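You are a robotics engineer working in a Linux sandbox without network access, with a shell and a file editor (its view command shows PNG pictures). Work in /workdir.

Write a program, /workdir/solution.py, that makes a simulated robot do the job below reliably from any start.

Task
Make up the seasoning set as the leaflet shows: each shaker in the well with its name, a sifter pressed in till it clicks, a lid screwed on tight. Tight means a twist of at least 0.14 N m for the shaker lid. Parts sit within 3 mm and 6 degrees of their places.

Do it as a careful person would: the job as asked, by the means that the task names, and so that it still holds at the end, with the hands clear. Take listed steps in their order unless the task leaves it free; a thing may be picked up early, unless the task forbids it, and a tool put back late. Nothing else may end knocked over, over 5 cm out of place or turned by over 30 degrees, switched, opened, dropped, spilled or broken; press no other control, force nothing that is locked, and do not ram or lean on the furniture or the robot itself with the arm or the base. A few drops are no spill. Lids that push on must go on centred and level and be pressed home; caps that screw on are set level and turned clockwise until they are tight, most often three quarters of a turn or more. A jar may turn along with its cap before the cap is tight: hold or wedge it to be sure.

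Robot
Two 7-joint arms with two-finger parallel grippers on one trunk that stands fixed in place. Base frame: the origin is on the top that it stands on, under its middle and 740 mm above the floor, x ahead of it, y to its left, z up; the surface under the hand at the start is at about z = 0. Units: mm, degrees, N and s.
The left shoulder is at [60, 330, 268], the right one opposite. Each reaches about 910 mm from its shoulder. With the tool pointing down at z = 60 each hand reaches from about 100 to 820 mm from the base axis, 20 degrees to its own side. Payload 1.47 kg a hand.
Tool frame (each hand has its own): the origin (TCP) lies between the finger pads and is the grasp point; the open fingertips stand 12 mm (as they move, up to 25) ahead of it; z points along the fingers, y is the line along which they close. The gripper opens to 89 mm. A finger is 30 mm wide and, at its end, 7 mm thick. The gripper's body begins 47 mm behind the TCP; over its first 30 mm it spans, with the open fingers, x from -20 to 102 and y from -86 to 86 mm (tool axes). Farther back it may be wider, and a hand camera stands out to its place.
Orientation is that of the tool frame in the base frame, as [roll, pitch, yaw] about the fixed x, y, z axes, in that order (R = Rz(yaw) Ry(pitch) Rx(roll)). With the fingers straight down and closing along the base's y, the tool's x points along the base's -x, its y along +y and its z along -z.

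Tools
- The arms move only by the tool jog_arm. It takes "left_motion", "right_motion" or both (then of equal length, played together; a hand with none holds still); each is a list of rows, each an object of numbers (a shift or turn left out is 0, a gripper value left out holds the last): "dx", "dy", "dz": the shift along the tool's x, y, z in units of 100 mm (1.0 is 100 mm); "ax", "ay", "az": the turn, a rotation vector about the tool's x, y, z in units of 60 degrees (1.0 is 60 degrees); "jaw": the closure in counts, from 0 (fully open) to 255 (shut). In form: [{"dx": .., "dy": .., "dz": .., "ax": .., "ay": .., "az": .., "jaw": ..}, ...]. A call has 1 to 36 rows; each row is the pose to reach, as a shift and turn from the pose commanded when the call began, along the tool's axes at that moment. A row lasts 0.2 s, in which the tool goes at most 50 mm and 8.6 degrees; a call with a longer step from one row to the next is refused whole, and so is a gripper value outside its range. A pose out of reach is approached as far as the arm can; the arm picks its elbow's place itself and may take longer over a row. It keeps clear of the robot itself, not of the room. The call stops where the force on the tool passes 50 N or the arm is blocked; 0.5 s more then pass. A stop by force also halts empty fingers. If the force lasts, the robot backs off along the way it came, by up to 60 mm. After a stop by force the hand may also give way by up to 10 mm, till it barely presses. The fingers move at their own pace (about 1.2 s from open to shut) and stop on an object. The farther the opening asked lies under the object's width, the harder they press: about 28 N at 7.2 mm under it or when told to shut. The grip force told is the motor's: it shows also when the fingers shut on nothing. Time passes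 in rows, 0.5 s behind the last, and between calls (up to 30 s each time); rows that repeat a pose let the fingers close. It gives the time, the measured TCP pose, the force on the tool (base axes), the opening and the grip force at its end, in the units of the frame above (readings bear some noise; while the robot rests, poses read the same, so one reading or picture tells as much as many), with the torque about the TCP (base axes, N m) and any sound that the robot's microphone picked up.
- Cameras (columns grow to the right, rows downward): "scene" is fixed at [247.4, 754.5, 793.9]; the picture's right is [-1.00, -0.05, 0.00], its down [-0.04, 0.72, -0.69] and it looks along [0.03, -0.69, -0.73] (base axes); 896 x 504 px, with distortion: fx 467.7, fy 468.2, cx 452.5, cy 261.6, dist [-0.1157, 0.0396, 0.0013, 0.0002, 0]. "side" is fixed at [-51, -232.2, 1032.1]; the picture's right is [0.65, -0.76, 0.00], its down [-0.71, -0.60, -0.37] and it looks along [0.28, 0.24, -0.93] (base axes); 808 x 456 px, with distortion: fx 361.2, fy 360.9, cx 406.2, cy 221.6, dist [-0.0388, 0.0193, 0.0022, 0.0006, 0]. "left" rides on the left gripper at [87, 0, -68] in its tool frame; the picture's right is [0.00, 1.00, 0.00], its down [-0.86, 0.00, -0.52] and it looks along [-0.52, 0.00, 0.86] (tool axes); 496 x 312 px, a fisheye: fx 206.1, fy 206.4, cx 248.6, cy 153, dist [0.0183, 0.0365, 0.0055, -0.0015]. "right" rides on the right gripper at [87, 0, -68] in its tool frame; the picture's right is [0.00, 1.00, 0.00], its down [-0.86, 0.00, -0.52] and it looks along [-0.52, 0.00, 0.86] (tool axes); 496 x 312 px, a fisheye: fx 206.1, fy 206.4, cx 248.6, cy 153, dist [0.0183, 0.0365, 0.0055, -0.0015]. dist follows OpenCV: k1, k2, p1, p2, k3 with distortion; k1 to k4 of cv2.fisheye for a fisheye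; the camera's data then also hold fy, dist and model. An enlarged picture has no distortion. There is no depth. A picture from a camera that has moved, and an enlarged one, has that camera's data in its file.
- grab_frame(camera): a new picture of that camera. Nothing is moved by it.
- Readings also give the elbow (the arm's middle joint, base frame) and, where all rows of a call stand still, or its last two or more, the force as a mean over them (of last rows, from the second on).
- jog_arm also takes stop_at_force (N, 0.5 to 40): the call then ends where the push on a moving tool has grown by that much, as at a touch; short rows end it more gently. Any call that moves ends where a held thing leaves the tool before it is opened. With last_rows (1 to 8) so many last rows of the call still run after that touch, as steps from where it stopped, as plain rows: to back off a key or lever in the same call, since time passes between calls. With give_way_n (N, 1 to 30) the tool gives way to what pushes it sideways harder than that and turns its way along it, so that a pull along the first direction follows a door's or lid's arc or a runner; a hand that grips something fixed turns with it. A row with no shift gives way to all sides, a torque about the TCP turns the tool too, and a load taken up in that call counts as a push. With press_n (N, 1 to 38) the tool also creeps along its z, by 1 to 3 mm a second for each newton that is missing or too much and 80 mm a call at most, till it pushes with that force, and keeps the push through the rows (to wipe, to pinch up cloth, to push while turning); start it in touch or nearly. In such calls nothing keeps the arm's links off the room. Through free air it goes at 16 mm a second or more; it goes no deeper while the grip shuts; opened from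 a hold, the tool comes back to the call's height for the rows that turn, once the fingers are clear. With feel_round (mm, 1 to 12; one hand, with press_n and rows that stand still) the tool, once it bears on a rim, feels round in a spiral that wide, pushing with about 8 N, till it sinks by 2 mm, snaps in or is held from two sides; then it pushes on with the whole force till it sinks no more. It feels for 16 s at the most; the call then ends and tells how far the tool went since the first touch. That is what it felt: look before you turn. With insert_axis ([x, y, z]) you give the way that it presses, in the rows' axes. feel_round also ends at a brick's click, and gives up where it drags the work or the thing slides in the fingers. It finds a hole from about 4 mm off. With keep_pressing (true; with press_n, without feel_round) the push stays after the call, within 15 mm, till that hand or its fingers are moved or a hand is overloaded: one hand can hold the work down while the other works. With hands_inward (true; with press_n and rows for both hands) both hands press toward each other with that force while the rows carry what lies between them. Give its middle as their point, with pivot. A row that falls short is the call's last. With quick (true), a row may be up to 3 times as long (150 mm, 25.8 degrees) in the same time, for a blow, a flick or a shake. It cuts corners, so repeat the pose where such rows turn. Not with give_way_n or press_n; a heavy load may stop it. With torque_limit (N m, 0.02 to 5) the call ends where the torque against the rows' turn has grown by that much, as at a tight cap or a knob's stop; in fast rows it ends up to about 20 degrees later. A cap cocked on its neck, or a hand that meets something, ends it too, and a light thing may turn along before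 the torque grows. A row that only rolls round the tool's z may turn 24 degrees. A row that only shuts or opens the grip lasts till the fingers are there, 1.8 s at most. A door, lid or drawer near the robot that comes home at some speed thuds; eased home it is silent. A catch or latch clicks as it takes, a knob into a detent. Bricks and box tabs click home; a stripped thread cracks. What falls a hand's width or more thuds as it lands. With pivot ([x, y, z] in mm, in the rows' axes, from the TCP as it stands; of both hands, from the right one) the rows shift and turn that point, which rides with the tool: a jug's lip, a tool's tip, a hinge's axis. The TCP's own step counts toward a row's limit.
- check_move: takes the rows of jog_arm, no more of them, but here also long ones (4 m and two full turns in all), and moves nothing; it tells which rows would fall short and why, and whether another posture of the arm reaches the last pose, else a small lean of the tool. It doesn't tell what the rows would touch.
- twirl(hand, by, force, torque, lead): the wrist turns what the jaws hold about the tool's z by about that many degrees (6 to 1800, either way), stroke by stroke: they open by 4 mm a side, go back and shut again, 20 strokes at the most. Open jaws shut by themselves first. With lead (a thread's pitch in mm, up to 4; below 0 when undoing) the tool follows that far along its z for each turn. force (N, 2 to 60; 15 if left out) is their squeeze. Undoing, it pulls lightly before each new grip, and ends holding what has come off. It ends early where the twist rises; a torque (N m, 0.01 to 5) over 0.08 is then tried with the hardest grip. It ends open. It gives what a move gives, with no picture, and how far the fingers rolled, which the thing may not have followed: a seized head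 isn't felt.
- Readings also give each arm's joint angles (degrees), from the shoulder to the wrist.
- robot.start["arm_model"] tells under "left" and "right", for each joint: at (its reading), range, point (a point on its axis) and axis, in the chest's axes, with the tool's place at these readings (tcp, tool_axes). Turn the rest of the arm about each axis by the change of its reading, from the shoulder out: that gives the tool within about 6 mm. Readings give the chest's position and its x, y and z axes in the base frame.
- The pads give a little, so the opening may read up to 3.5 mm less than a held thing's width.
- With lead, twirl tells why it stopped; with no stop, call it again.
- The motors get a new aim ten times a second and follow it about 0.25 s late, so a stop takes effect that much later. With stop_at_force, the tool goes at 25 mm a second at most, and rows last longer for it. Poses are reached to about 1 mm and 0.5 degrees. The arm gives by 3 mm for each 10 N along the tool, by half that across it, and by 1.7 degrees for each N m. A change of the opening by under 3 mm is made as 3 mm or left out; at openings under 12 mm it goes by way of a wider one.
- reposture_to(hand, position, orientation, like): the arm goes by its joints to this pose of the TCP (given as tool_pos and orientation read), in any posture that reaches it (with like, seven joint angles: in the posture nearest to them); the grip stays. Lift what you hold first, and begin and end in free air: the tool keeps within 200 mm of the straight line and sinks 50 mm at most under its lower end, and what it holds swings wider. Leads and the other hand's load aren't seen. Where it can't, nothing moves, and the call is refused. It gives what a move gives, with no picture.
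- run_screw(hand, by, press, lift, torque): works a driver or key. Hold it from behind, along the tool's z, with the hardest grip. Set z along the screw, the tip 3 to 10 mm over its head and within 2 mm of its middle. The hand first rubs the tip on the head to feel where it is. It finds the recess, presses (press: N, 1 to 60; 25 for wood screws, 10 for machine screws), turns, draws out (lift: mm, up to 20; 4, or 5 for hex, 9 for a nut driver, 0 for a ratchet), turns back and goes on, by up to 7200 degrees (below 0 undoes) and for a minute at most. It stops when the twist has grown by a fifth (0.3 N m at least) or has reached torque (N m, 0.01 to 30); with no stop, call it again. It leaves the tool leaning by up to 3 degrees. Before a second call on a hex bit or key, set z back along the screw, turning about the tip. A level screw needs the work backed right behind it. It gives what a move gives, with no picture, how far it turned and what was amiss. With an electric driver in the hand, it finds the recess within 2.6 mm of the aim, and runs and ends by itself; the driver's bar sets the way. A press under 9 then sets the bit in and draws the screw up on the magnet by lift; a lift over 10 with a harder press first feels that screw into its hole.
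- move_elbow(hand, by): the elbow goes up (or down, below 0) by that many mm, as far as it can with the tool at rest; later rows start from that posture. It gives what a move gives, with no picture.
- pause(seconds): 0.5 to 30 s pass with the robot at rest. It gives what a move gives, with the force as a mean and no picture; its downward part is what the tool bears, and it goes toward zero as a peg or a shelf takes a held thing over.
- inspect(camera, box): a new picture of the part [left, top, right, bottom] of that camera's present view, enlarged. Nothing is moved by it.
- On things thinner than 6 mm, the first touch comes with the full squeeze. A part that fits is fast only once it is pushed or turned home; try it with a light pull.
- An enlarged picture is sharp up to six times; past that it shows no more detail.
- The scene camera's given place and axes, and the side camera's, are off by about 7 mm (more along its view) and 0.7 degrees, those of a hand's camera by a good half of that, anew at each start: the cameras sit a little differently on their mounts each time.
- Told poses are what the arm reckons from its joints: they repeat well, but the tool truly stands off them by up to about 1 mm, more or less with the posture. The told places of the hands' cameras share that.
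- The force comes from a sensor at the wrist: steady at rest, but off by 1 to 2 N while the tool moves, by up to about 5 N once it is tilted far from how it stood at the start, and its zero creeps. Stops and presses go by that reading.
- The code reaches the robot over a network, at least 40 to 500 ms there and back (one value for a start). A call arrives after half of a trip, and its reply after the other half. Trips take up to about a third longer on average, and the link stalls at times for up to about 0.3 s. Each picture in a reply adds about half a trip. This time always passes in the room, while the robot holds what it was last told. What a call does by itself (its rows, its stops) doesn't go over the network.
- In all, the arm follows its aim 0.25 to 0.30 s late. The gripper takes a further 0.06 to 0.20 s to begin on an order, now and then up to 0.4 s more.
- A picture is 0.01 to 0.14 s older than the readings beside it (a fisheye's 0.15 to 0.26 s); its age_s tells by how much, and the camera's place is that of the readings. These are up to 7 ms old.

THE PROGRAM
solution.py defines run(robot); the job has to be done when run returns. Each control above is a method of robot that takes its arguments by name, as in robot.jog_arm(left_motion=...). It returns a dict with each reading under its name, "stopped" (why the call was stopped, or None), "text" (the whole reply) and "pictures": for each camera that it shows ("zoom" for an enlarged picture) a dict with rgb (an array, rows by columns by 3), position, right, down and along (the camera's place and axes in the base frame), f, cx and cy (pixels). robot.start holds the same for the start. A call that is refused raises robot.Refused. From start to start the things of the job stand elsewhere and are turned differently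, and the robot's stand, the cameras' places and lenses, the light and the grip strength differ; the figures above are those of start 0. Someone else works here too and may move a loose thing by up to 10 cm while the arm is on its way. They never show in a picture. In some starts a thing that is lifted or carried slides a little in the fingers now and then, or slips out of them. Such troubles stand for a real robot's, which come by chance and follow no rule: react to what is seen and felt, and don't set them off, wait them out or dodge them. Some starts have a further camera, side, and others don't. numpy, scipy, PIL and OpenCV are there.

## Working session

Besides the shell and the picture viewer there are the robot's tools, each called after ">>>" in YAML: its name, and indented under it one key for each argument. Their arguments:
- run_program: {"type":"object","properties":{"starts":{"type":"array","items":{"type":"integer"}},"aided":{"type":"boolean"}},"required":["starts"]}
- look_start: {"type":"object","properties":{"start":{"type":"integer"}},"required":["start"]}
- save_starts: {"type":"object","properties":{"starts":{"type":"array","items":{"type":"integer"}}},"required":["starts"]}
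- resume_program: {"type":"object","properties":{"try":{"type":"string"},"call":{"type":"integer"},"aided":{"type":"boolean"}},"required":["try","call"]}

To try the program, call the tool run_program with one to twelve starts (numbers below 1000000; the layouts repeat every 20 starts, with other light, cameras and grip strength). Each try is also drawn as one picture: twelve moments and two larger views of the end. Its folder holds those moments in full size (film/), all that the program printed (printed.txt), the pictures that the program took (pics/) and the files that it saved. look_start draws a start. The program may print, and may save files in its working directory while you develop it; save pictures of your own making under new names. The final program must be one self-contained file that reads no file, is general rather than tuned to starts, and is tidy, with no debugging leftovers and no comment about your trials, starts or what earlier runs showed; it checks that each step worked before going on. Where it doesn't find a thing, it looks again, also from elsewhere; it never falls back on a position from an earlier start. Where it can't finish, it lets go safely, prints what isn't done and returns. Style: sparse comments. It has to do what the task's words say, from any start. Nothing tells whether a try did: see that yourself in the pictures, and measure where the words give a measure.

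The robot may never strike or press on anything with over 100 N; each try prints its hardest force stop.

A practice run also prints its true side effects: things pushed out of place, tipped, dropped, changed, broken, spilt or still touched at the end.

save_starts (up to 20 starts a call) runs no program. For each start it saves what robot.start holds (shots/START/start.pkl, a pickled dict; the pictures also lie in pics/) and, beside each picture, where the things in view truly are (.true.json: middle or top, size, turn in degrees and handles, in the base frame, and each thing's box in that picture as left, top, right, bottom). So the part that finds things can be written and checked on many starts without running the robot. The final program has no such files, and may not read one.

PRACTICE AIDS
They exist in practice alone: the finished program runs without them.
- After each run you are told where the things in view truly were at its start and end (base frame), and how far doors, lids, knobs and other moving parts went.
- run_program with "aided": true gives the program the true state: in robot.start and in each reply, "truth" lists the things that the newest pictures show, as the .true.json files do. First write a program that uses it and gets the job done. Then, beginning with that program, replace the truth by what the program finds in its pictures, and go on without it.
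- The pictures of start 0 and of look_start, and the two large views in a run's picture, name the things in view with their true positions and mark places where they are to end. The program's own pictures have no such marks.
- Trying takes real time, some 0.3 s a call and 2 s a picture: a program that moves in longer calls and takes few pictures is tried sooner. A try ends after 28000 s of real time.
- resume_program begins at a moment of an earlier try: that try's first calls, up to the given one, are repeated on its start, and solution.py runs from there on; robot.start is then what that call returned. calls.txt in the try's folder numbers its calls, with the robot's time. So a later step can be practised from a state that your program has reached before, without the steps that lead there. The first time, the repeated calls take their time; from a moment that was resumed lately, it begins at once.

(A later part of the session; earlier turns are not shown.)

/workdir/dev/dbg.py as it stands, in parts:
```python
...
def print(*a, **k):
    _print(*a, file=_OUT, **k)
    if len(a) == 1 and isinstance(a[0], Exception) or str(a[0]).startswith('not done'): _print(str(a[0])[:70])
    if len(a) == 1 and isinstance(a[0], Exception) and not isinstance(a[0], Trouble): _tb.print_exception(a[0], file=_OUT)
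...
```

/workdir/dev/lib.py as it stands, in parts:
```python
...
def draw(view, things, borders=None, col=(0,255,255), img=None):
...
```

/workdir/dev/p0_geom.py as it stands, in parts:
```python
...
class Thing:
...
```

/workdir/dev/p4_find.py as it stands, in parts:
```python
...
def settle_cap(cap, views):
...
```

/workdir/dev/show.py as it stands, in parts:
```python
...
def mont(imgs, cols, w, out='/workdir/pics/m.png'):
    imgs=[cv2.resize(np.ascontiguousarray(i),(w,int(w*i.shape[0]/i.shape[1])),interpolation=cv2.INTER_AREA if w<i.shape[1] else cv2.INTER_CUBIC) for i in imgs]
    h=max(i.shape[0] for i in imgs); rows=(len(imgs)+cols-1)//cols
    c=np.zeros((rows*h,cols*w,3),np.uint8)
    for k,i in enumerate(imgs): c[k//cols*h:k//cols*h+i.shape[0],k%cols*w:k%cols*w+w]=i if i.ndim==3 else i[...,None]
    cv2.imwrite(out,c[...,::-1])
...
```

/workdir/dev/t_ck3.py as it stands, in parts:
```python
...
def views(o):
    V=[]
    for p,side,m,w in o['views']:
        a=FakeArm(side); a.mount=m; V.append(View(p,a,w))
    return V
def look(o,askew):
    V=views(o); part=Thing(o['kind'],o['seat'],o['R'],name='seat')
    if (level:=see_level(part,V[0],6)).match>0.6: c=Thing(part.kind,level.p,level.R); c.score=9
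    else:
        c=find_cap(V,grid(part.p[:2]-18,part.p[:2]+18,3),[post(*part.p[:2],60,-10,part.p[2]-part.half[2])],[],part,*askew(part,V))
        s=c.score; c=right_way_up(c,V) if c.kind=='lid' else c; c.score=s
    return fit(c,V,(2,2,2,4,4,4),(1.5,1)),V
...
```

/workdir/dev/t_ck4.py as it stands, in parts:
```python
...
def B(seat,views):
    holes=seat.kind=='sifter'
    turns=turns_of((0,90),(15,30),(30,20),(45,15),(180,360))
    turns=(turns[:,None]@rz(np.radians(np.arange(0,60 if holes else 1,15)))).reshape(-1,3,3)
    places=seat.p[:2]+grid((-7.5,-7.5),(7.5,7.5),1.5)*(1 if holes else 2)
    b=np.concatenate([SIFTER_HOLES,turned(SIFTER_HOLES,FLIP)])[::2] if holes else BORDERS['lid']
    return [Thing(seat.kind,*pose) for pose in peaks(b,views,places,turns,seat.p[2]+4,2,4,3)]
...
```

```bash
cd /workdir/dev && sed -n 270,520p p6_job.py; cat t_ck3.py t_ck4.py
```

```text
        if kind == 'sifter' and (spice := self.seat_under(seen, 4)) and seen.p[2] < SEAT[kind] + 4:
            arm.heard = ''
            return self.press_sifter(arm, spice, self.seat(spice, kind).moved(at_height(seen.p, SEAT[kind])), True)
        self.take(seen, grasp)
        if kind == 'lid' and slant(grasp.load.R) < 1 and (spice := self.seat_under(seen, 4)) and seen.p[2] < SEAT[kind] + PROUD[kind]:
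            arm.release()
            return self.screw_lid(arm, spice)
        self.lose(None)
        arm.glide(arm.p + LIFT * UP)

    def take(self, part, grasp):
        arm, (p, R) = grasp.arm, holding(part, grasp.load)
        touched = arm.feel(p - 6 * R[:, 2], 6, 5) or arm.settle(p - 5 * R[:, 2], R, 0.8) or arm.feel(p, 4)
        if np.linalg.norm(arm.p - p) < 4.5:
            if touched:
                arm.glide(arm.p - 2.5 * R[:, 2])
            arm.grip(0)
            if -4 < arm.width - grasp.width < (2.5 if grasp.final else 9):
                arm.load = part.moved((part.p - arm.p) @ arm.R * (1, 0, 1), grasp.load.R)
                arm.gripped, arm.faults = arm.width, 0 if grasp.final else TRIES
                return
            arm.grip(grasp.opening)
        self.failures.append((p, R))
        arm.glide(p - APPROACH * R[:, 2])
        raise Trouble(f'the fingers did not get round the {part.name}')

    def put_down(self, arm):
        """Sets the held part on a free place, from where it can be taken in a better way."""
        def promising(rest):
            return next(self.grasps(toppled(rest), onward, REGRASP[rest.tilt]), (np.inf,))[0] < REGRASP[rest.tilt]

        def reach(thing, *_):
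            p, R = holding(thing, arm.load)
            self.go(arm, p + LIFT * UP, R, [(p, R), (p - APPROACH * R[:, 2], R)])

        arm.faults += 1
        onward = self.onward(arm.load)
        taker = arm if onward[arm] < REGRASP[0] / 2 else self.other(arm)
        choice, anywhere = itertools.tee(resting_places(arm, taker, self.boards, self.obstacles(arm)))
        choice = (place for place in itertools.islice(choice, 80) if promising(place[1]))
        rest = self.first_reached(itertools.chain(choice, anywhere), reach)
        p, R = holding(rest.released, arm.load)
        if not arm.feel(p + 8 * UP, 4, 5):
            arm.feel(p - 12 * UP * (rest.fall == 0), 2.5, 1.5)
        rest.released.p[:2] = arm.held.p[:2]
        arm.release()
        self.loose.append(toppled(rest))
        arm.glide(arm.p - APPROACH * R[:, 2])

    def let_go(self, arm):
        """Lowers the held part till it touches something, and leaves it there."""
        arm.feel(at_height(arm.p, 20), 3, 5)
        self.loose.append(arm.held)
        self.failures.append((arm.p, arm.R))
        arm.release()
        arm.glide(arm.p - APPROACH * arm.R[:, 2])

    # ---- fitting the parts

    def gauge_load(self, arm):
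        """Sees how the held part sits in the fingers."""
        held = see_held(arm.held, arm.picture(arm.held.outline(8)), arm.R)
        if held.match > 0.4:
            arm.load = held.moved((held.p - arm.p) @ arm.R, arm.R.T @ held.R)
        if held.match < 0.4 or slant(arm.load.R) > (12 if held.kind == 'shaker' else 7):
            arm.faults = TRIES
            raise Trouble(f'the {held.name} does not sit well in the fingers')

    def gauge_seat(self, arm, spice, kind):
        """Sees where a part has to go."""
        seat = self.seat(spice, kind)
        if kind == 'shaker':
            view = arm.picture(seat.place(lattice((-100, -62, -16), (100, 38, -16), 50)))
            seen = search(self.block, [view], (2, 2, 0, 0, 0, 1), (5, 4, 3, 2), count=100)
            seen = fit(seen, [view], (3, 3, 1.5, 0.3, 0.3, 2), (2, 1.2, 0.8), [arm.held] + self.placed())
            seat = Thing(kind, seen.place([WELL_X[self.wells[spice]], WELL_Y, 15]) + UP * (SEAT[kind] - 30), yawed(seen.yaw))
        else:
            mark = Thing('neck', at_height(seat.p, NECK_TOP)) if kind == 'sifter' else self.seat(spice, 'sifter')
            seen = see_level(mark, arm.picture(mark.outline(12)), 8)
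            seat.p += seen.p - mark.p
        if seen.match < 0.4:
            self.find_block(arm)
            raise Trouble(f'the place for the {spice} {kind} was not where it had been')
        seat.p[2] = SEAT[kind]
        if kind == 'shaker':
            self.block = self.block.moved(at_height(seen.p, self.block.p[2]), yawed(seen.yaw))
        return seat

    def find_block(self, arm):
        area = Thing('area', self.block.p + 90 * UP, self.block.R, (400, 250, 2))
        views = self.look_round(arm, area, 330, 0)
        block = find_large('block', views, self.block.p[:2] - 120, self.block.p[:2] + 120)
        if block.match > 0.3:
            self.block = block

    def insert(self, arm):
        """Lowers the held part into its well, or into or over its shaker's neck, and lets go of it."""
        kind, spice = arm.load.kind, self.destination(arm.load)
        arm.faults += 1
        self.snags[spice].append(arm)
        options = approaches(arm, arm.load, arm.width, self.seat(spice, kind), self.obstacles(arm), self.disfavour)
        self.first_reached(options, lambda beside, *onward: self.go(arm, *beside, onward))
        self.gauge_load(arm)
        seat, held = self.gauge_seat(arm, spice, kind), arm.held
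        level = rv(-lean_of(held.R[:, 2])) @ held.R
        seat.R = level if kind in ROUND else yawed(held.yaw + wrap(seat.yaw - held.yaw, 90))
        p, R = holding(seat, arm.load)
        p += 1.2 * yawed(137 * self.setbacks)[:, 0] * (arm.faults > 2)
        entry = p + ENTRY[kind] * UP
        arm.glide(at_height(entry, arm.p[2]), R)
        arm.feel(entry + 3 * UP, 4, 4)
        arm.settle(entry + 3 * UP, R)
        arm.heard = ''
        arm.feel(p - 3 * UP, 3.5, 1.5)
        if arm.p[2] - p[2] > (2.5 if kind == 'sifter' else PROUD[kind]):
            arm.jog([{}] * 6, press_n=6)
            if kind == 'shaker' and PROUD[kind] < arm.p[2] - p[2] < ENTRY[kind] - 5:
                arm.feel(at_height(arm.p, p[2] - 3), 3.5, 1.5)
        if arm.p[2] - p[2] > PROUD[kind]:
            self.failures.append((p, R))
            arm.glide(entry + 20 * UP)
            raise Trouble(f'the {held.name} did not go in')
        self.lose(seat.p, self.on_seat(spice, kind))
        arm.release()
        if kind == 'shaker':
            self.done(spice, kind)
            arm.glide(arm.p + APPROACH * UP)
        elif kind == 'sifter':
            self.press_sifter(arm, spice, seat, False)
        else:
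            self.screw_lid(arm, spice)

    def on_seat(self, spice, kind):
        """A part as it would lie loosely in its place."""
        seat = self.seat(spice, kind)
        return Thing(kind, seat.p + UP * PROUD[kind] / 2, seat.R, name='seat')

    def done(self, spice, kind):
        self.stacks[spice].append(kind)
        self.snags[spice].clear()
        self.lose(None)

    def press_sifter(self, arm, spice, seat, seen):
        """Presses till the click. One that is seen in its neck and takes the hardest push in silence was home before."""
        top = seat.p + UP * (seat.half[2] + tip_reach(0))
        R = facing(heading_and_lean(arm.R)[0])
        arm.glide(top + 14 * UP, R)
        arm.grip(0)
        arm.settle(top + 8 * UP, R)
        arm.feel(top - 2 * UP, 4, 1.5)
        for force in (18, 26, 34):
            if not re.search('snap|click', arm.heard):
                arm.jog([{}] * 5, press_n=force)
        home = seen or re.search('snap|click', arm.heard)
        if home:
            self.done(spice, 'sifter')
        arm.glide(top + 30 * UP, R)
        arm.grip(AJAR)
        if not home:
            raise Trouble(f'the {spice} sifter did not click')

    def screw_lid(self, arm, spice):
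        """Turns the lid tight. One that binds early or never does is taken off again."""
        rolled = 0.0
        for _ in range(2):
            text = arm.call('twirl', hand=arm.side, by=720, force=20, torque=LID_TORQUE, lead=THREAD_PITCH)['text']
            rolled += sum(map(float, re.findall(r'fingers rolled: (-?[\d.]+)', text)))
            tight = 'rose to the torque' in text
            if tight:
                break
        if tight and rolled > 270:
            self.done(spice, 'lid')
        else:
            self.unscrew(arm)
        arm.glide(arm.p + LIFT * UP)
        if spice in self.waiting('lid'):
            raise Trouble(f'the {spice} lid did not come tight')

    def unscrew(self, arm):
        """Turns a lid off its thread and keeps it in the fingers."""
        text = arm.call('twirl', hand=arm.side, by=-900, force=30, torque=3 * LID_TORQUE, lead=-THREAD_PITCH)['text']
        if 'still held' not in text:
            arm.grip(AJAR)
            arm.glide(arm.p + LIFT * UP)
            raise Trouble('a lid did not come off')
        _, load, _ = loads('lid')[0]
        arm.load, arm.gripped = load.moved(load.p), arm.width
        self.lose(None)

    # ---- the whole

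    def advance(self, kind):
        """Does the next piece of work on the parts of one kind."""
        arm = next((arm for arm in self.arms if arm.load is not None), None)
        parts = [t for t in self.loose if t.kind == kind]
        missing = len(parts) < len(self.waiting(kind))
        doubts = [t for t in self.doubts if (t.kind in ROUND) == (kind in ROUND)]
        if arm:
            (self.insert if arm.faults < TRIES else self.put_down if arm.faults < 2 * TRIES else self.let_go)(arm)
        elif missing and doubts:
            self.fetch(kind, max(doubts, key=lambda t: t.score + 0.3 * (t.kind == kind)))
        elif missing and (self.lost is not None or not self.swept or not parts):
            self.seek(kind)
        else:
            plans = [(*next(self.grasps(t, self.onward(t)), (np.inf, None)), t) for t in parts]
            _, grasp, part = min(plans, key=lambda plan: plan[0])
            self.fetch(kind, part, grasp.arm if grasp and grasp.final else None)

    def attempt(self, step, *arguments):
        """Runs a step, takes note of what went wrong in it, and tells whether it worked."""
        try:
            step(*arguments)
            return True
        except FAULTS as trouble:
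            print(trouble)
            self.setbacks += 1
            if isinstance(trouble, Slipped):
                part = trouble.part
                spice = self.seat_under(part, 20)
                self.lose(part.p, *[self.on_seat(spice, part.kind)] if spice else ())
            return False

    def make_up(self):
        if not any(self.attempt(self.survey) for _ in range(3)):
            return
        for kind in KINDS:
            tries = 0
            while self.waiting(kind) and tries < 40:
                before = len(self.waiting(kind))
                self.attempt(self.advance, kind)
                tries = tries + 1 if len(self.waiting(kind)) == before else 0

    def finish(self):
        for arm in self.arms:
            for step in (self.put_down, self.let_go):
                if arm.load is not None:
                    self.attempt(step, arm)
            self.attempt(self.park, arm)
        for spice, stack in self.stacks.items():
            for kind in KINDS[len(stack):]:
                print(f'not done: the {spice} {kind}')


def run(robot):
    job = Job(robot)
    job.make_up()
    job.finish()
from offjob import *
import lib
D=pickle.load(open('necks.pkl','rb'))
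def views(o):
    V=[]
    for p,side,m,w in o['views']:
        a=FakeArm(side); a.mount=m; V.append(View(p,a,w))
    return V
def look(o,askew):
    V=views(o); part=Thing(o['kind'],o['seat'],o['R'],name='seat')
    if (level:=see_level(part,V[0],6)).match>0.6: c=Thing(part.kind,level.p,level.R); c.score=9
    else:
        c=find_cap(V,grid(part.p[:2]-18,part.p[:2]+18,3),[post(*part.p[:2],60,-10,part.p[2]-part.half[2])],[],part,*askew(part,V))
        s=c.score; c=right_way_up(c,V) if c.kind=='lid' else c; c.score=s
    return fit(c,V,(2,2,2,4,4,4),(1.5,1)),V
def judge(askew,sel=None,show=False):
    good=bad=missed=0; ims=[]; t0=time.time(); neg=[];pos=[]
    for o in D:
        if sel and not sel(o): continue
        c,V=look(o,askew); t=o['truth']; ok=c.score>0.7 and c.match>=0.4
        right=t and c.kind==o['kind'] and np.linalg.norm(c.p-t['centre'])<4 and abs(c.tilt-t['tilt'])<8
        (pos if right else neg).append(round(float(c.score),2))
        if ok and right or not ok and not t: good+=1; continue
        bad+=bool(ok); missed+=not ok
        print('  ',o['run'],o['k'],o['kind'],t and (t['centre']-o['seat'],t['tilt']),'got',c.kind,c.p-o['seat'],'%.0f s%.2f m%.2f'%(c.tilt,c.score,c.match),flush=True); ims+=[draw(v,[c]) for v in V]
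    print('good',good,'wrong',bad,'missed',missed,'t %.0f'%(time.time()-t0),'pos',sorted(pos)[:8],'neg',sorted(neg)[-8:])
    if show and ims: mont(ims[:30],6,210)
if __name__=='__main__': judge(askew,show=True)
from t_ck3 import *
sel=lambda o: o['truth'] is not None and o['truth']['tilt']>3 or (o['truth'] is None and o['kind']=='sifter')
def A(seat,views):
    holes=seat.kind=='sifter'
    found=[]
    for rise,turns in ((3.5,turns_of((15,30),(30,20),(45,15))),(5,turns_of((0,90),(180,360))),(9,turns_of((110,15)))):
        turns=(turns[:,None]@rz(np.radians(np.arange(0,60 if holes else 1,15)))).reshape(-1,3,3)
        places=seat.p[:2]+grid((-7.5,-7.5),(7.5,7.5),1.5)*(1 if holes else 2)
        b=np.concatenate([SIFTER_HOLES,turned(SIFTER_HOLES,FLIP)])[::2] if holes else BORDERS['lid']
        found+=[Thing(seat.kind,*pose) for pose in peaks(b,views,places,turns,seat.p[2]+rise,2,2,3)]
    return found
def B(seat,views):
    holes=seat.kind=='sifter'
    turns=turns_of((0,90),(15,30),(30,20),(45,15),(180,360))
    turns=(turns[:,None]@rz(np.radians(np.arange(0,60 if holes else 1,15)))).reshape(-1,3,3)
    places=seat.p[:2]+grid((-7.5,-7.5),(7.5,7.5),1.5)*(1 if holes else 2)
    b=np.concatenate([SIFTER_HOLES,turned(SIFTER_HOLES,FLIP)])[::2] if holes else BORDERS['lid']
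    return [Thing(seat.kind,*pose) for pose in peaks(b,views,places,turns,seat.p[2]+4,2,4,3)]
if __name__=='__main__':
  for f in (A,B): judge(f,sel,True)
```

```bash
cd /workdir/dev && cat dbg.py && cat x_neck.py && cat ed.py && cat offjob.py && cat lg.py
```

```text
# ======== debugging (not part of the program)
import pickle as _pickle, time as _time, traceback as _tb, sys as _sys
np.set_printoptions(precision=1, suppress=True, linewidth=200)
_LOG = []; _T0 = _time.time(); _J = []
_NAMES = {'lid': 'shaker lid'}
def _truth(job, thing):
    th = next((e['truth'] for e in _LOG[::-1] if e['truth']), [])
    c = [t for t in th if t['name'].endswith(_NAMES.get(thing.kind, thing.kind))]
    if not c: return ''
    t = min(c, key=lambda t: np.linalg.norm(t['centre'] - thing.p))
    return ' | truth %s d=%s tilt %s yaw %s' % (t['name'], thing.p - t['centre'], t['tilt'], t['yaw'])
def _say(t): return '%s %s tilt %.1f yaw %.1f s%.2f m%.2f' % (t.name, t.p, t.tilt, t.yaw, t.score, t.match)
_call = Arm.call
def _logged(self, control, **a):
    where = [f.name for f in _tb.extract_stack()[:-1]]
    where = '/'.join(w for w in where[where.index('_main') + 2:] if w not in ('make_up', 'advance', 'first_reached', '<lambda>', 'reach', 'jog', 'line', 'wrapped', '_adv', '_adv1', '_call2', '_fl', 'attempt', '<genexpr>', '_logged', '<listcomp>'))
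    load = None if self.load is None else (self.load.kind, self.load.p.copy(), self.load.R.copy())
    try:
        r = _call(self, control, **a)
    except Trouble as e:
        print('   !!', where, control, str(e.args[0])[:300]); raise
    finally:
        _LOG.append(dict(where=where, control=control, side=self.side, p=self.p, R=self.R, width=self.width, q=self.joints, load=load, mount=self.mount.copy(),
                         t=self.readings['time'], force=self.readings[self.side + '_wrist_force'], stopped=self.readings['stopped'], truth=self.readings.get('truth'), text=self.readings['text'],
                         args=a, picture=self.readings['pictures'].get('zoom') if control == 'inspect' else None))
    extra = [l for l in r['text'].split('\n') if re.match('heard|fingers rolled|strokes|.*leant|.*hardest', l) and 'so far' not in l]
    if (r['stopped'] and 'as much as was asked' not in r['stopped']) or extra: print('   #%d' % len(_LOG), where, control, self.p, 'w', self.width, (r['stopped'] or '')[:150], extra)
    return r
Arm.call = _logged
def _wrap(name, after):
    f = getattr(Job, name)
    def wrapped(self, *a, **k):
        t = _time.process_time(); r = f(self, *a, **k)
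        print('#%d t%.0f cpu%.1f %s:' % (len(_LOG), self.left.readings['time'], _time.process_time() - t, name), after(self, r, *a)); return r
    setattr(Job, name, wrapped)
def _loadsay(arm): return 'load %s lean %s' % (arm.load.p, lean_of(FLIP @ arm.load.R[:, 2])[:2])
_wrap('survey', lambda j, r: '%s %s %s\n  ' % (j.wells, j.left.mount, j.right.mount) + '\n  '.join(_say(t) for t in [j.block] + j.unseen[:1] + j.boards + j.loose) + '\n  doubts ' + '; '.join(_say(t) for t in j.doubts))
_wrap('examine', lambda j, r, arm, part: j.active.side + ' ' + _say(r) + _truth(j, r))
_wrap('take', lambda j, r, part, g: '%s p %s head %.0f slant %.0f w %.1f seen m%.2f %s' % (g.arm.side, g.arm.p, heading_and_lean(g.arm.R)[0], slant(g.arm.R), g.arm.width, part.match, _loadsay(g.arm)))
_wrap('put_down', lambda j, r, arm: _say(j.loose[-1]) + ' slant %.0f' % slant(arm.R))
_wrap('seek', lambda j, r, kind: '%s swept %s\n  ' % (kind, j.swept) + '\n  '.join(_say(t) + _truth(j, t) for t in j.doubts))
_wrap('done', lambda j, r, spice, kind: '%s %s' % (spice, kind))
_wrap('gauge_load', lambda j, r, arm: _loadsay(arm) + _truth(j, arm.held))
_wrap('gauge_seat', lambda j, r, arm, spice, kind: '%s %s head %.0f' % (spice, r.p, heading_and_lean(arm.R)[0]))
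_feel = Arm.feel
def _fl(self, p, force, step=2.0):
    r = _feel(self, p, force, step)
    if force == 3.5: print('   felt down to', self.held.p, 'short of goal', self.p - p, 'F', self.readings[self.side + '_wrist_force'], _truth(_J[0], self.held))
    return r
Arm.feel = _fl
_init = Job.__init__
def _ini(self, robot): _J.append(self); _init(self, robot)
Job.__init__ = _ini
_STATES = []
def _plain(t): return None if t is None else (t.kind, t.p.copy(), t.R.copy(), 2 * t.half, t.name)
_advance = Job.advance
def _adv(self, kind):
    _STATES.append(dict(k=len(_LOG), kind=kind, block=_plain(self.block), wells=self.wells, stacks={s: list(v) for s, v in self.stacks.items()}, failures=list(self.failures),
                        setbacks=self.setbacks, **{n: [_plain(t) for t in getattr(self, n)] for n in ('loose', 'boards', 'unseen')},
                        readings={k: v for k, v in self.left.readings.items() if k.startswith(('left', 'right'))}, loads=[_plain(a.load) for a in self.arms], mounts=[a.mount.copy() for a in self.arms]))
    if _time.time() - _T0 > _LIMIT: raise SystemError('real time limit')
    return _advance(self, kind)
_LIMIT = 2600
_print = print
_OUT = open('dbg.txt', 'w', buffering=1)
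def print(*a, **k):
    _print(*a, file=_OUT, **k)
    if len(a) == 1 and isinstance(a[0], Exception) or str(a[0]).startswith('not done'): _print(str(a[0])[:70])
    if len(a) == 1 and isinstance(a[0], Exception) and not isinstance(a[0], Trouble): _tb.print_exception(a[0], file=_OUT)
Job.advance = _adv
_release = Arm.release
def _rel(self):
    print('   release at', self.held.p, 'F', self.readings[self.side + '_wrist_force']); _release(self)
_main = run
_main.__code__ = _main.__code__.replace(co_name='_main')
def run(robot):
    try: _main(robot)
    except Exception: _tb.print_exc(file=_sys.stdout)
    finally:
        _pickle.dump(dict(log=_LOG, states=_STATES, start=dict(robot.start)), open('log.pkl', 'wb'))
        print('calls', len(_LOG), 'pictures', sum(e['picture'] is not None for e in _LOG), 'real', round(_time.time() - _T0), 'cpu', round(_time.process_time()))
# ======== drops caps on the necks
_insert = Job.insert
_N = {}
def _ins(self, arm):
    kind = arm.load.kind; spice = self.destination(arm.load)
    _N[kind, spice] = _N.get((kind, spice), 0) + 1
    if kind == 'shaker' or _N[kind, spice] > (2 if kind == 'sifter' else 1): return _insert(self, arm)
    rng = np.random.default_rng(len(_LOG))
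    options = approaches(arm, arm.load, arm.width, self.seat(spice, kind), self.obstacles(arm), self.disfavour)
    _, (over, R), _ = self.first_reached(options, lambda beside, *onward: self.go(arm, *beside, onward))
    self.gauge_load(arm)
    seat = self.gauge_seat(arm, spice, kind)
    off = yawed(rng.uniform(0, 360))[:, 0] * rng.uniform(2, 7 if kind == 'sifter' else 9); high = rng.uniform(4, 22)
    p = seat.p + off + (ENTRY[kind] + high) * UP - arm.R @ arm.load.p
    arm.glide(at_height(p, arm.p[2])); arm.glide(p)
    lost = arm.held; arm.release(); arm.glide(arm.p + 25 * UP); arm.zoom((100, 10, 400, 310))
    th = [t for t in arm.readings.get('truth') or [] if t['name'].endswith(_NAMES.get(kind, kind))]
    t = min(th, key=lambda t: np.linalg.norm(t['centre'] - seat.p), default=None)
    print('DROP #%d' % len(_LOG), kind, spice, 'off', off[:2], 'high %.0f' % high, '->', t and (t['centre'] - at_height(seat.p, 0), t['tilt']))
    raise Slipped(lost)
Job.insert = _ins
_LIMIT = 4000
def sub(f,a,b):
    s=open(f).read(); assert s.count(a)==1,(f,a,s.count(a)); open(f,'w').write(s.replace(a,b))
def redef(f,name,text,indent=''):
    """replace a def (up to the next def/class/comment block at the same or lower indent)"""
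    import re
    L=open(f).read().split('\n')
    i=[k for k,l in enumerate(L) if l.startswith(indent+'def '+name+'(')]; assert len(i)==1,(name,i)
    i=i[0]; j=i+1
    while j<len(L) and (not L[j].strip() or L[j].startswith(indent+' ')): j+=1
    while not L[j-1].strip(): j-=1
    L[i:j]=text.strip('\n').split('\n') if text else []
    open(f,'w').write('\n'.join(L))
from lg import *
exec(compile(open('/workdir/dev/p6_job.py').read(),'p6_job.py','exec'))
class FakeRobot:
    class Refused(Exception): pass
    def __init__(s,run): s.start=pickle.load(open(glob.glob('/workdir/runs/%s*'%run)[0]+'/log.pkl','rb'))['start']
def job_of(run,block,leaflet,boards=(),shakers=4):
    j=Job(FakeRobot(run)); j.block=Thing('block',(*block[:2],15),yawed(block[2])); j.wells={s:k for k,s in enumerate(SPICES)}
    l=Thing('leaflet',(*leaflet[:2],132.3),yawed(leaflet[2])@rv([-27,0,0])); b=yawed(l.yaw)
    j.unseen=[l,Thing('wall', l.p + b @ (0, 200, 0), b, (2000, 200, 2000))]
    j.boards=[Thing(k,(x,y,5),yawed(a)) for k,x,y,a in boards]
    for s in SPICES[:shakers]: j.stacks[s]=['shaker']
    return j
from lib import *
def getlog(run):
    r=glob.glob('/workdir/runs/%s*'%run)[0]
    d=pickle.load(open(r+'/log.pkl','rb'))
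    for k,e in enumerate(d['log']): e['k']=k+1
    final={s:[e['mount'] for e in d['log'] if e['side']==s][-1] for s in ('left','right')}
    for e in d['log']:
        if e['picture'] is not None:
            a=FakeArm(e['side']); a.mount=final[e['side']]; e['view']=lambda e=e,a=a: View(e['picture'],a,e['width'])
    return d['log']
def held_of(e):
    k,p,R=e['load']; return Thing(k,e['p']+e['R']@p,e['R']@R)
def true_near(e,kind,p):
    c=[t for t in (e['truth'] or []) if t['name'].endswith({'lid':'shaker lid'}.get(kind,kind))]
    return min(c,key=lambda t:np.linalg.norm(t['centre']-p)) if c else None
def label(img,s):
    cv2.putText(img,s,(5,22),0,0.7,(255,255,0),2); return img
```

```bash
cd /workdir/dev && cat > t_ck5.py <<'E'
from t_ck4 import *
import collections
for o in D:
    t=o['truth']
    print(o['run'],o['k'],o['kind'],t and (np.round(np.array(t['centre'])-o['seat'],1),round(t['tilt'])))
E
python3 t_ck5.py 2>&1 | tail -90
```

```text
034_start400 1235 lid None
034_start400 1320 lid None
034_start400 1391 lid None
034_start400 1490 lid None
034_start400 1559 lid None
034_start400 1687 lid None
034_start403 312 sifter (array([-2.7, -3.7,  3.5]), 32)
034_start403 426 sifter (array([ 3. , -0.4,  9.5]), 111)
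034_start403 510 sifter None
034_start403 517 sifter (array([ 3. , -0.4,  9.5]), 111)
034_start403 524 sifter None
034_start403 530 sifter None
034_start403 647 sifter (array([ 0.7, -0.7, -0.5]), 0)
034_start403 700 sifter (array([ 0. , -0.1, -0.5]), 0)
034_start403 1052 sifter (array([ 4.2, -1.1,  5.5]), 180)
034_start403 1120 sifter (array([ 4.2, -1.1,  5.5]), 180)
034_start403 1181 sifter (array([ 4.2, -1.1,  5.5]), 180)
034_start403 1287 sifter (array([ 4.2, -1.1,  5.5]), 180)
034_start403 1393 sifter (array([ 4.2, -1.1,  5.5]), 180)
034_start403 1819 lid (array([-7.3,  8. ,  3. ]), 38)
034_start403 1878 lid None
034_start405 282 sifter (array([ 1.1, -0.7, -0.5]), 0)
034_start405 328 sifter (array([-1.3,  3.2,  3.5]), 40)
034_start405 379 sifter (array([3.7, 1.2, 2.5]), 25)
034_start405 453 sifter (array([0.4, 3.2, 2.5]), 25)
034_start405 576 sifter (array([-4. , -7.8,  5.5]), 180)
034_start405 643 sifter (array([ 6. , -1.8,  4.5]), 40)
034_start405 735 sifter (array([ 6. , -1.8,  4.5]), 40)
034_start405 805 sifter (array([ 6. , -1.8,  4.5]), 40)
034_start405 894 lid None
034_start405 980 lid (array([-5.3,  5.2,  3. ]), 36)
034_start405 1055 lid (array([10.4,  1.2,  3. ]), 37)
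034_start405 1112 lid (array([11. ,  0.2,  3. ]), 36)
034_start410 337 sifter (array([ 2.4, -2.7,  3.5]), 26)
034_start410 392 sifter (array([-3.6, -0.7,  3.5]), 30)
034_start410 452 sifter (array([ 1.3, -0. , -0.5]), 0)
034_start410 508 sifter (array([ 3.2, -3.4,  3.5]), 29)
034_start410 549 sifter (array([3.2, 0.6, 2.5]), 20)
034_start410 615 sifter (array([-4.9, -5.7,  5.5]), 180)
034_start410 675 sifter (array([-0.9, -1.7,  2.5]), 21)
034_start410 739 lid None
034_start410 866 lid None
034_start410 1020 lid None
034_start410 1185 lid None
034_start414 280 sifter (array([-0.2, -0.7, -0.5]), 0)
034_start414 340 sifter (array([-1.4,  1.8,  3.5]), 25)
034_start414 452 sifter (array([-1.4,  1.8,  3.5]), 25)
034_start414 458 sifter None
034_start414 464 sifter None
034_start414 589 sifter (array([1.8, 0.6, 3.5]), 31)
034_start414 614 sifter (array([-1.2, -0.4, -0.5]), 0)
034_start414 670 sifter (array([2.8, 0.2, 3.5]), 30)
034_start414 703 sifter (array([ 0.8, -3.8,  3.5]), 22)
034_start414 866 sifter (array([-2.2,  2.1,  3.5]), 25)
034_start414 962 sifter (array([-2.2,  2.1,  3.5]), 25)
034_start414 1022 sifter (array([-2.2,  2.1,  3.5]), 25)
034_start414 1109 sifter (array([-2.2,  2.1,  3.5]), 25)
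034_start414 1201 sifter (array([-2.2,  2.1,  3.5]), 25)
034_start414 1271 sifter (array([-2.2,  2.1,  3.5]), 25)
034_start414 1348 sifter (array([-2.2,  2.1,  3.5]), 25)
034_start414 1435 sifter (array([-2.2,  2.1,  3.5]), 25)
034_start414 1514 lid (array([-0.2, -1.5,  1. ]), 0)
034_start414 1563 lid (array([ -6.2, -11.9,   3. ]), 38)
034_start414 1671 lid (array([ -6.2, -11.9,   3. ]), 38)
034_start414 1768 lid None
034_start414 1860 lid None
034_start414 1866 lid None
034_start414 2067 lid None
034_start416 265 sifter (array([11.1, -1.7,  5.5]), 0)
034_start416 289 sifter (array([ 1.1,  1.3, -0.5]), 0)
034_start416 344 sifter (array([ 9.5, -0.8,  5.5]), 0)
034_start416 367 sifter (array([ 0.5,  0.2, -0.5]), 0)
034_start416 415 sifter (array([1.9, 2.2, 2.5]), 14)
034_start416 438 sifter (array([-3.1, 16.2,  5.5]), 0)
034_start416 534 sifter (array([2.3, 4.1, 2.5]), 25)
034_start416 568 sifter (array([ 1.3,  1.1, -0.5]), 0)
034_start416 616 lid None
034_start416 721 lid (array([1.5, 0.2, 1. ]), 0)
034_start416 787 lid None
034_start416 914 lid None
034_start416 920 lid None
034_start416 1050 lid None
034_start416 1104 lid None
034_start416 1200 lid None
034_start416 1278 lid None
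034_start416 1358 lid None
034_start416 1421 lid None
034_start416 1507 lid None
034_start416 1561 lid None
034_start416 1791 lid None
```

```bash
cd /workdir/dev && cat > t_ck5.py <<'E'
from t_ck4 import *
ims=[]
for o in D:
    if o['run'].endswith('414') and o['k'] in (340,866,1022) or o['run'].endswith('403') and o['k'] in (1052,):
        V=views(o); part=Thing(o['kind'],o['seat'],o['R'],name='seat')
        print(o['k'],o['truth'])
        G=B(part,V)
        for g in G:
            c=settle_cap(Thing(g.kind,g.p,g.R),V)
            print('  guess',g.p-o['seat'],round(g.tilt),'->',c.p-o['seat'],round(c.tilt),'s%.2f m%.2f'%(c.score,c.match))
        c,_=look(o,B)
        print(' got',c.p-o['seat'],c.tilt,c.score,c.match)
        ims+=[draw(v,[]) for v in V]+[draw(v,[c]) for v in V]
mont(ims,4,380)
E
python3 t_ck5.py
```

```text
1052 {'name': 'sifter', 'centre': [313.0, 139.0, 88.0], 'size': [34.0, 34.0, 11.0], 'yaw': 19.0, 'tilt': 180, 'foot_top_z': [82.0, 93.0]}
  guess [3. 0. 4.] 15 -> [11.41  1.77  4.92] 7 s0.67 m0.45
  guess [ 3. -3.  4.] 30 -> [10.92  0.61  3.69] 16 s0.50 m0.35
  guess [6. 0. 4.] 15 -> [12.84  1.98  6.06] 17 s0.52 m0.36
  guess [3. 3. 4.] 30 -> [12.    2.4   5.56] 3 s0.72 m0.48
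 got [12.07  2.4   5.63] 3.6458050278271905 0.6730510661050226 0.4971077110217673
340 {'name': 'sifter', 'centre': [319.0, 146.0, 86.0], 'size': [34.0, 34.0, 11.0], 'yaw': -112.0, 'tilt': 25, 'foot_top_z': [70.0, 101.0]}
  guess [0. 3. 4.] 30 -> [-0.99 -1.06 11.36] 28 s0.68 m0.42
  guess [-3.   4.5  4. ] 45 -> [-6.64  7.61  9.32] 42 s0.48 m0.36
  guess [-1.5  0.   4. ] 15 -> [-1.02  4.95  8.6 ] 23 s0.19 m0.17
  guess [3.  1.5 4. ] 30 -> [-0.79 -1.05 11.36] 28 s0.68 m0.43
 got [-0.83 -1.06 11.49] 28.623682324818304 0.6818938207810862 0.4272616201173007
866 {'name': 'sifter', 'centre': [319.0, 146.0, 86.0], 'size': [34.0, 34.0, 11.0], 'yaw': -112.0, 'tilt': 25, 'foot_top_z': [71.0, 100.0]}
  guess [0. 3. 4.] 15 -> [ 3.13  8.98 17.64] 9 s0.34 m0.27
  guess [-3.   1.5  4. ] 30 -> [ 2.72  7.36 15.2 ] 21 s0.30 m0.25
  guess [-3.   4.5  4. ] 45 -> [ 0.17  6.88 11.1 ] 27 s0.39 m0.33
  guess [0. 0. 4.] 180 -> [ 9.08  6.5  -5.26] 176 s0.29 m0.24
 got [21.28 14.56 18.97] 127.2958897494094 0.49095032713720776 0.3319953858791717
1022 {'name': 'sifter', 'centre': [319.0, 146.0, 86.0], 'size': [34.0, 34.0, 11.0], 'yaw': -112.0, 'tilt': 25, 'foot_top_z': [71.0, 100.0]}
  guess [0. 3. 4.] 15 -> [ 1.05  4.13 13.24] 2 s0.30 m0.25
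  guess [-3.  3.  4.] 30 -> [-0.57  6.29 11.7 ] 28 s0.32 m0.27
  guess [-3.  0.  4.] 30 -> [-0.23  6.54 11.49] 29 s0.35 m0.29
  guess [0. 0. 4.] 15 -> [ 2.39  5.65 15.13] 34 s0.33 m0.26
 got [16.26 -4.95 11.86] 134.14979847421094 0.5026788006969314 0.35674259674617226
```

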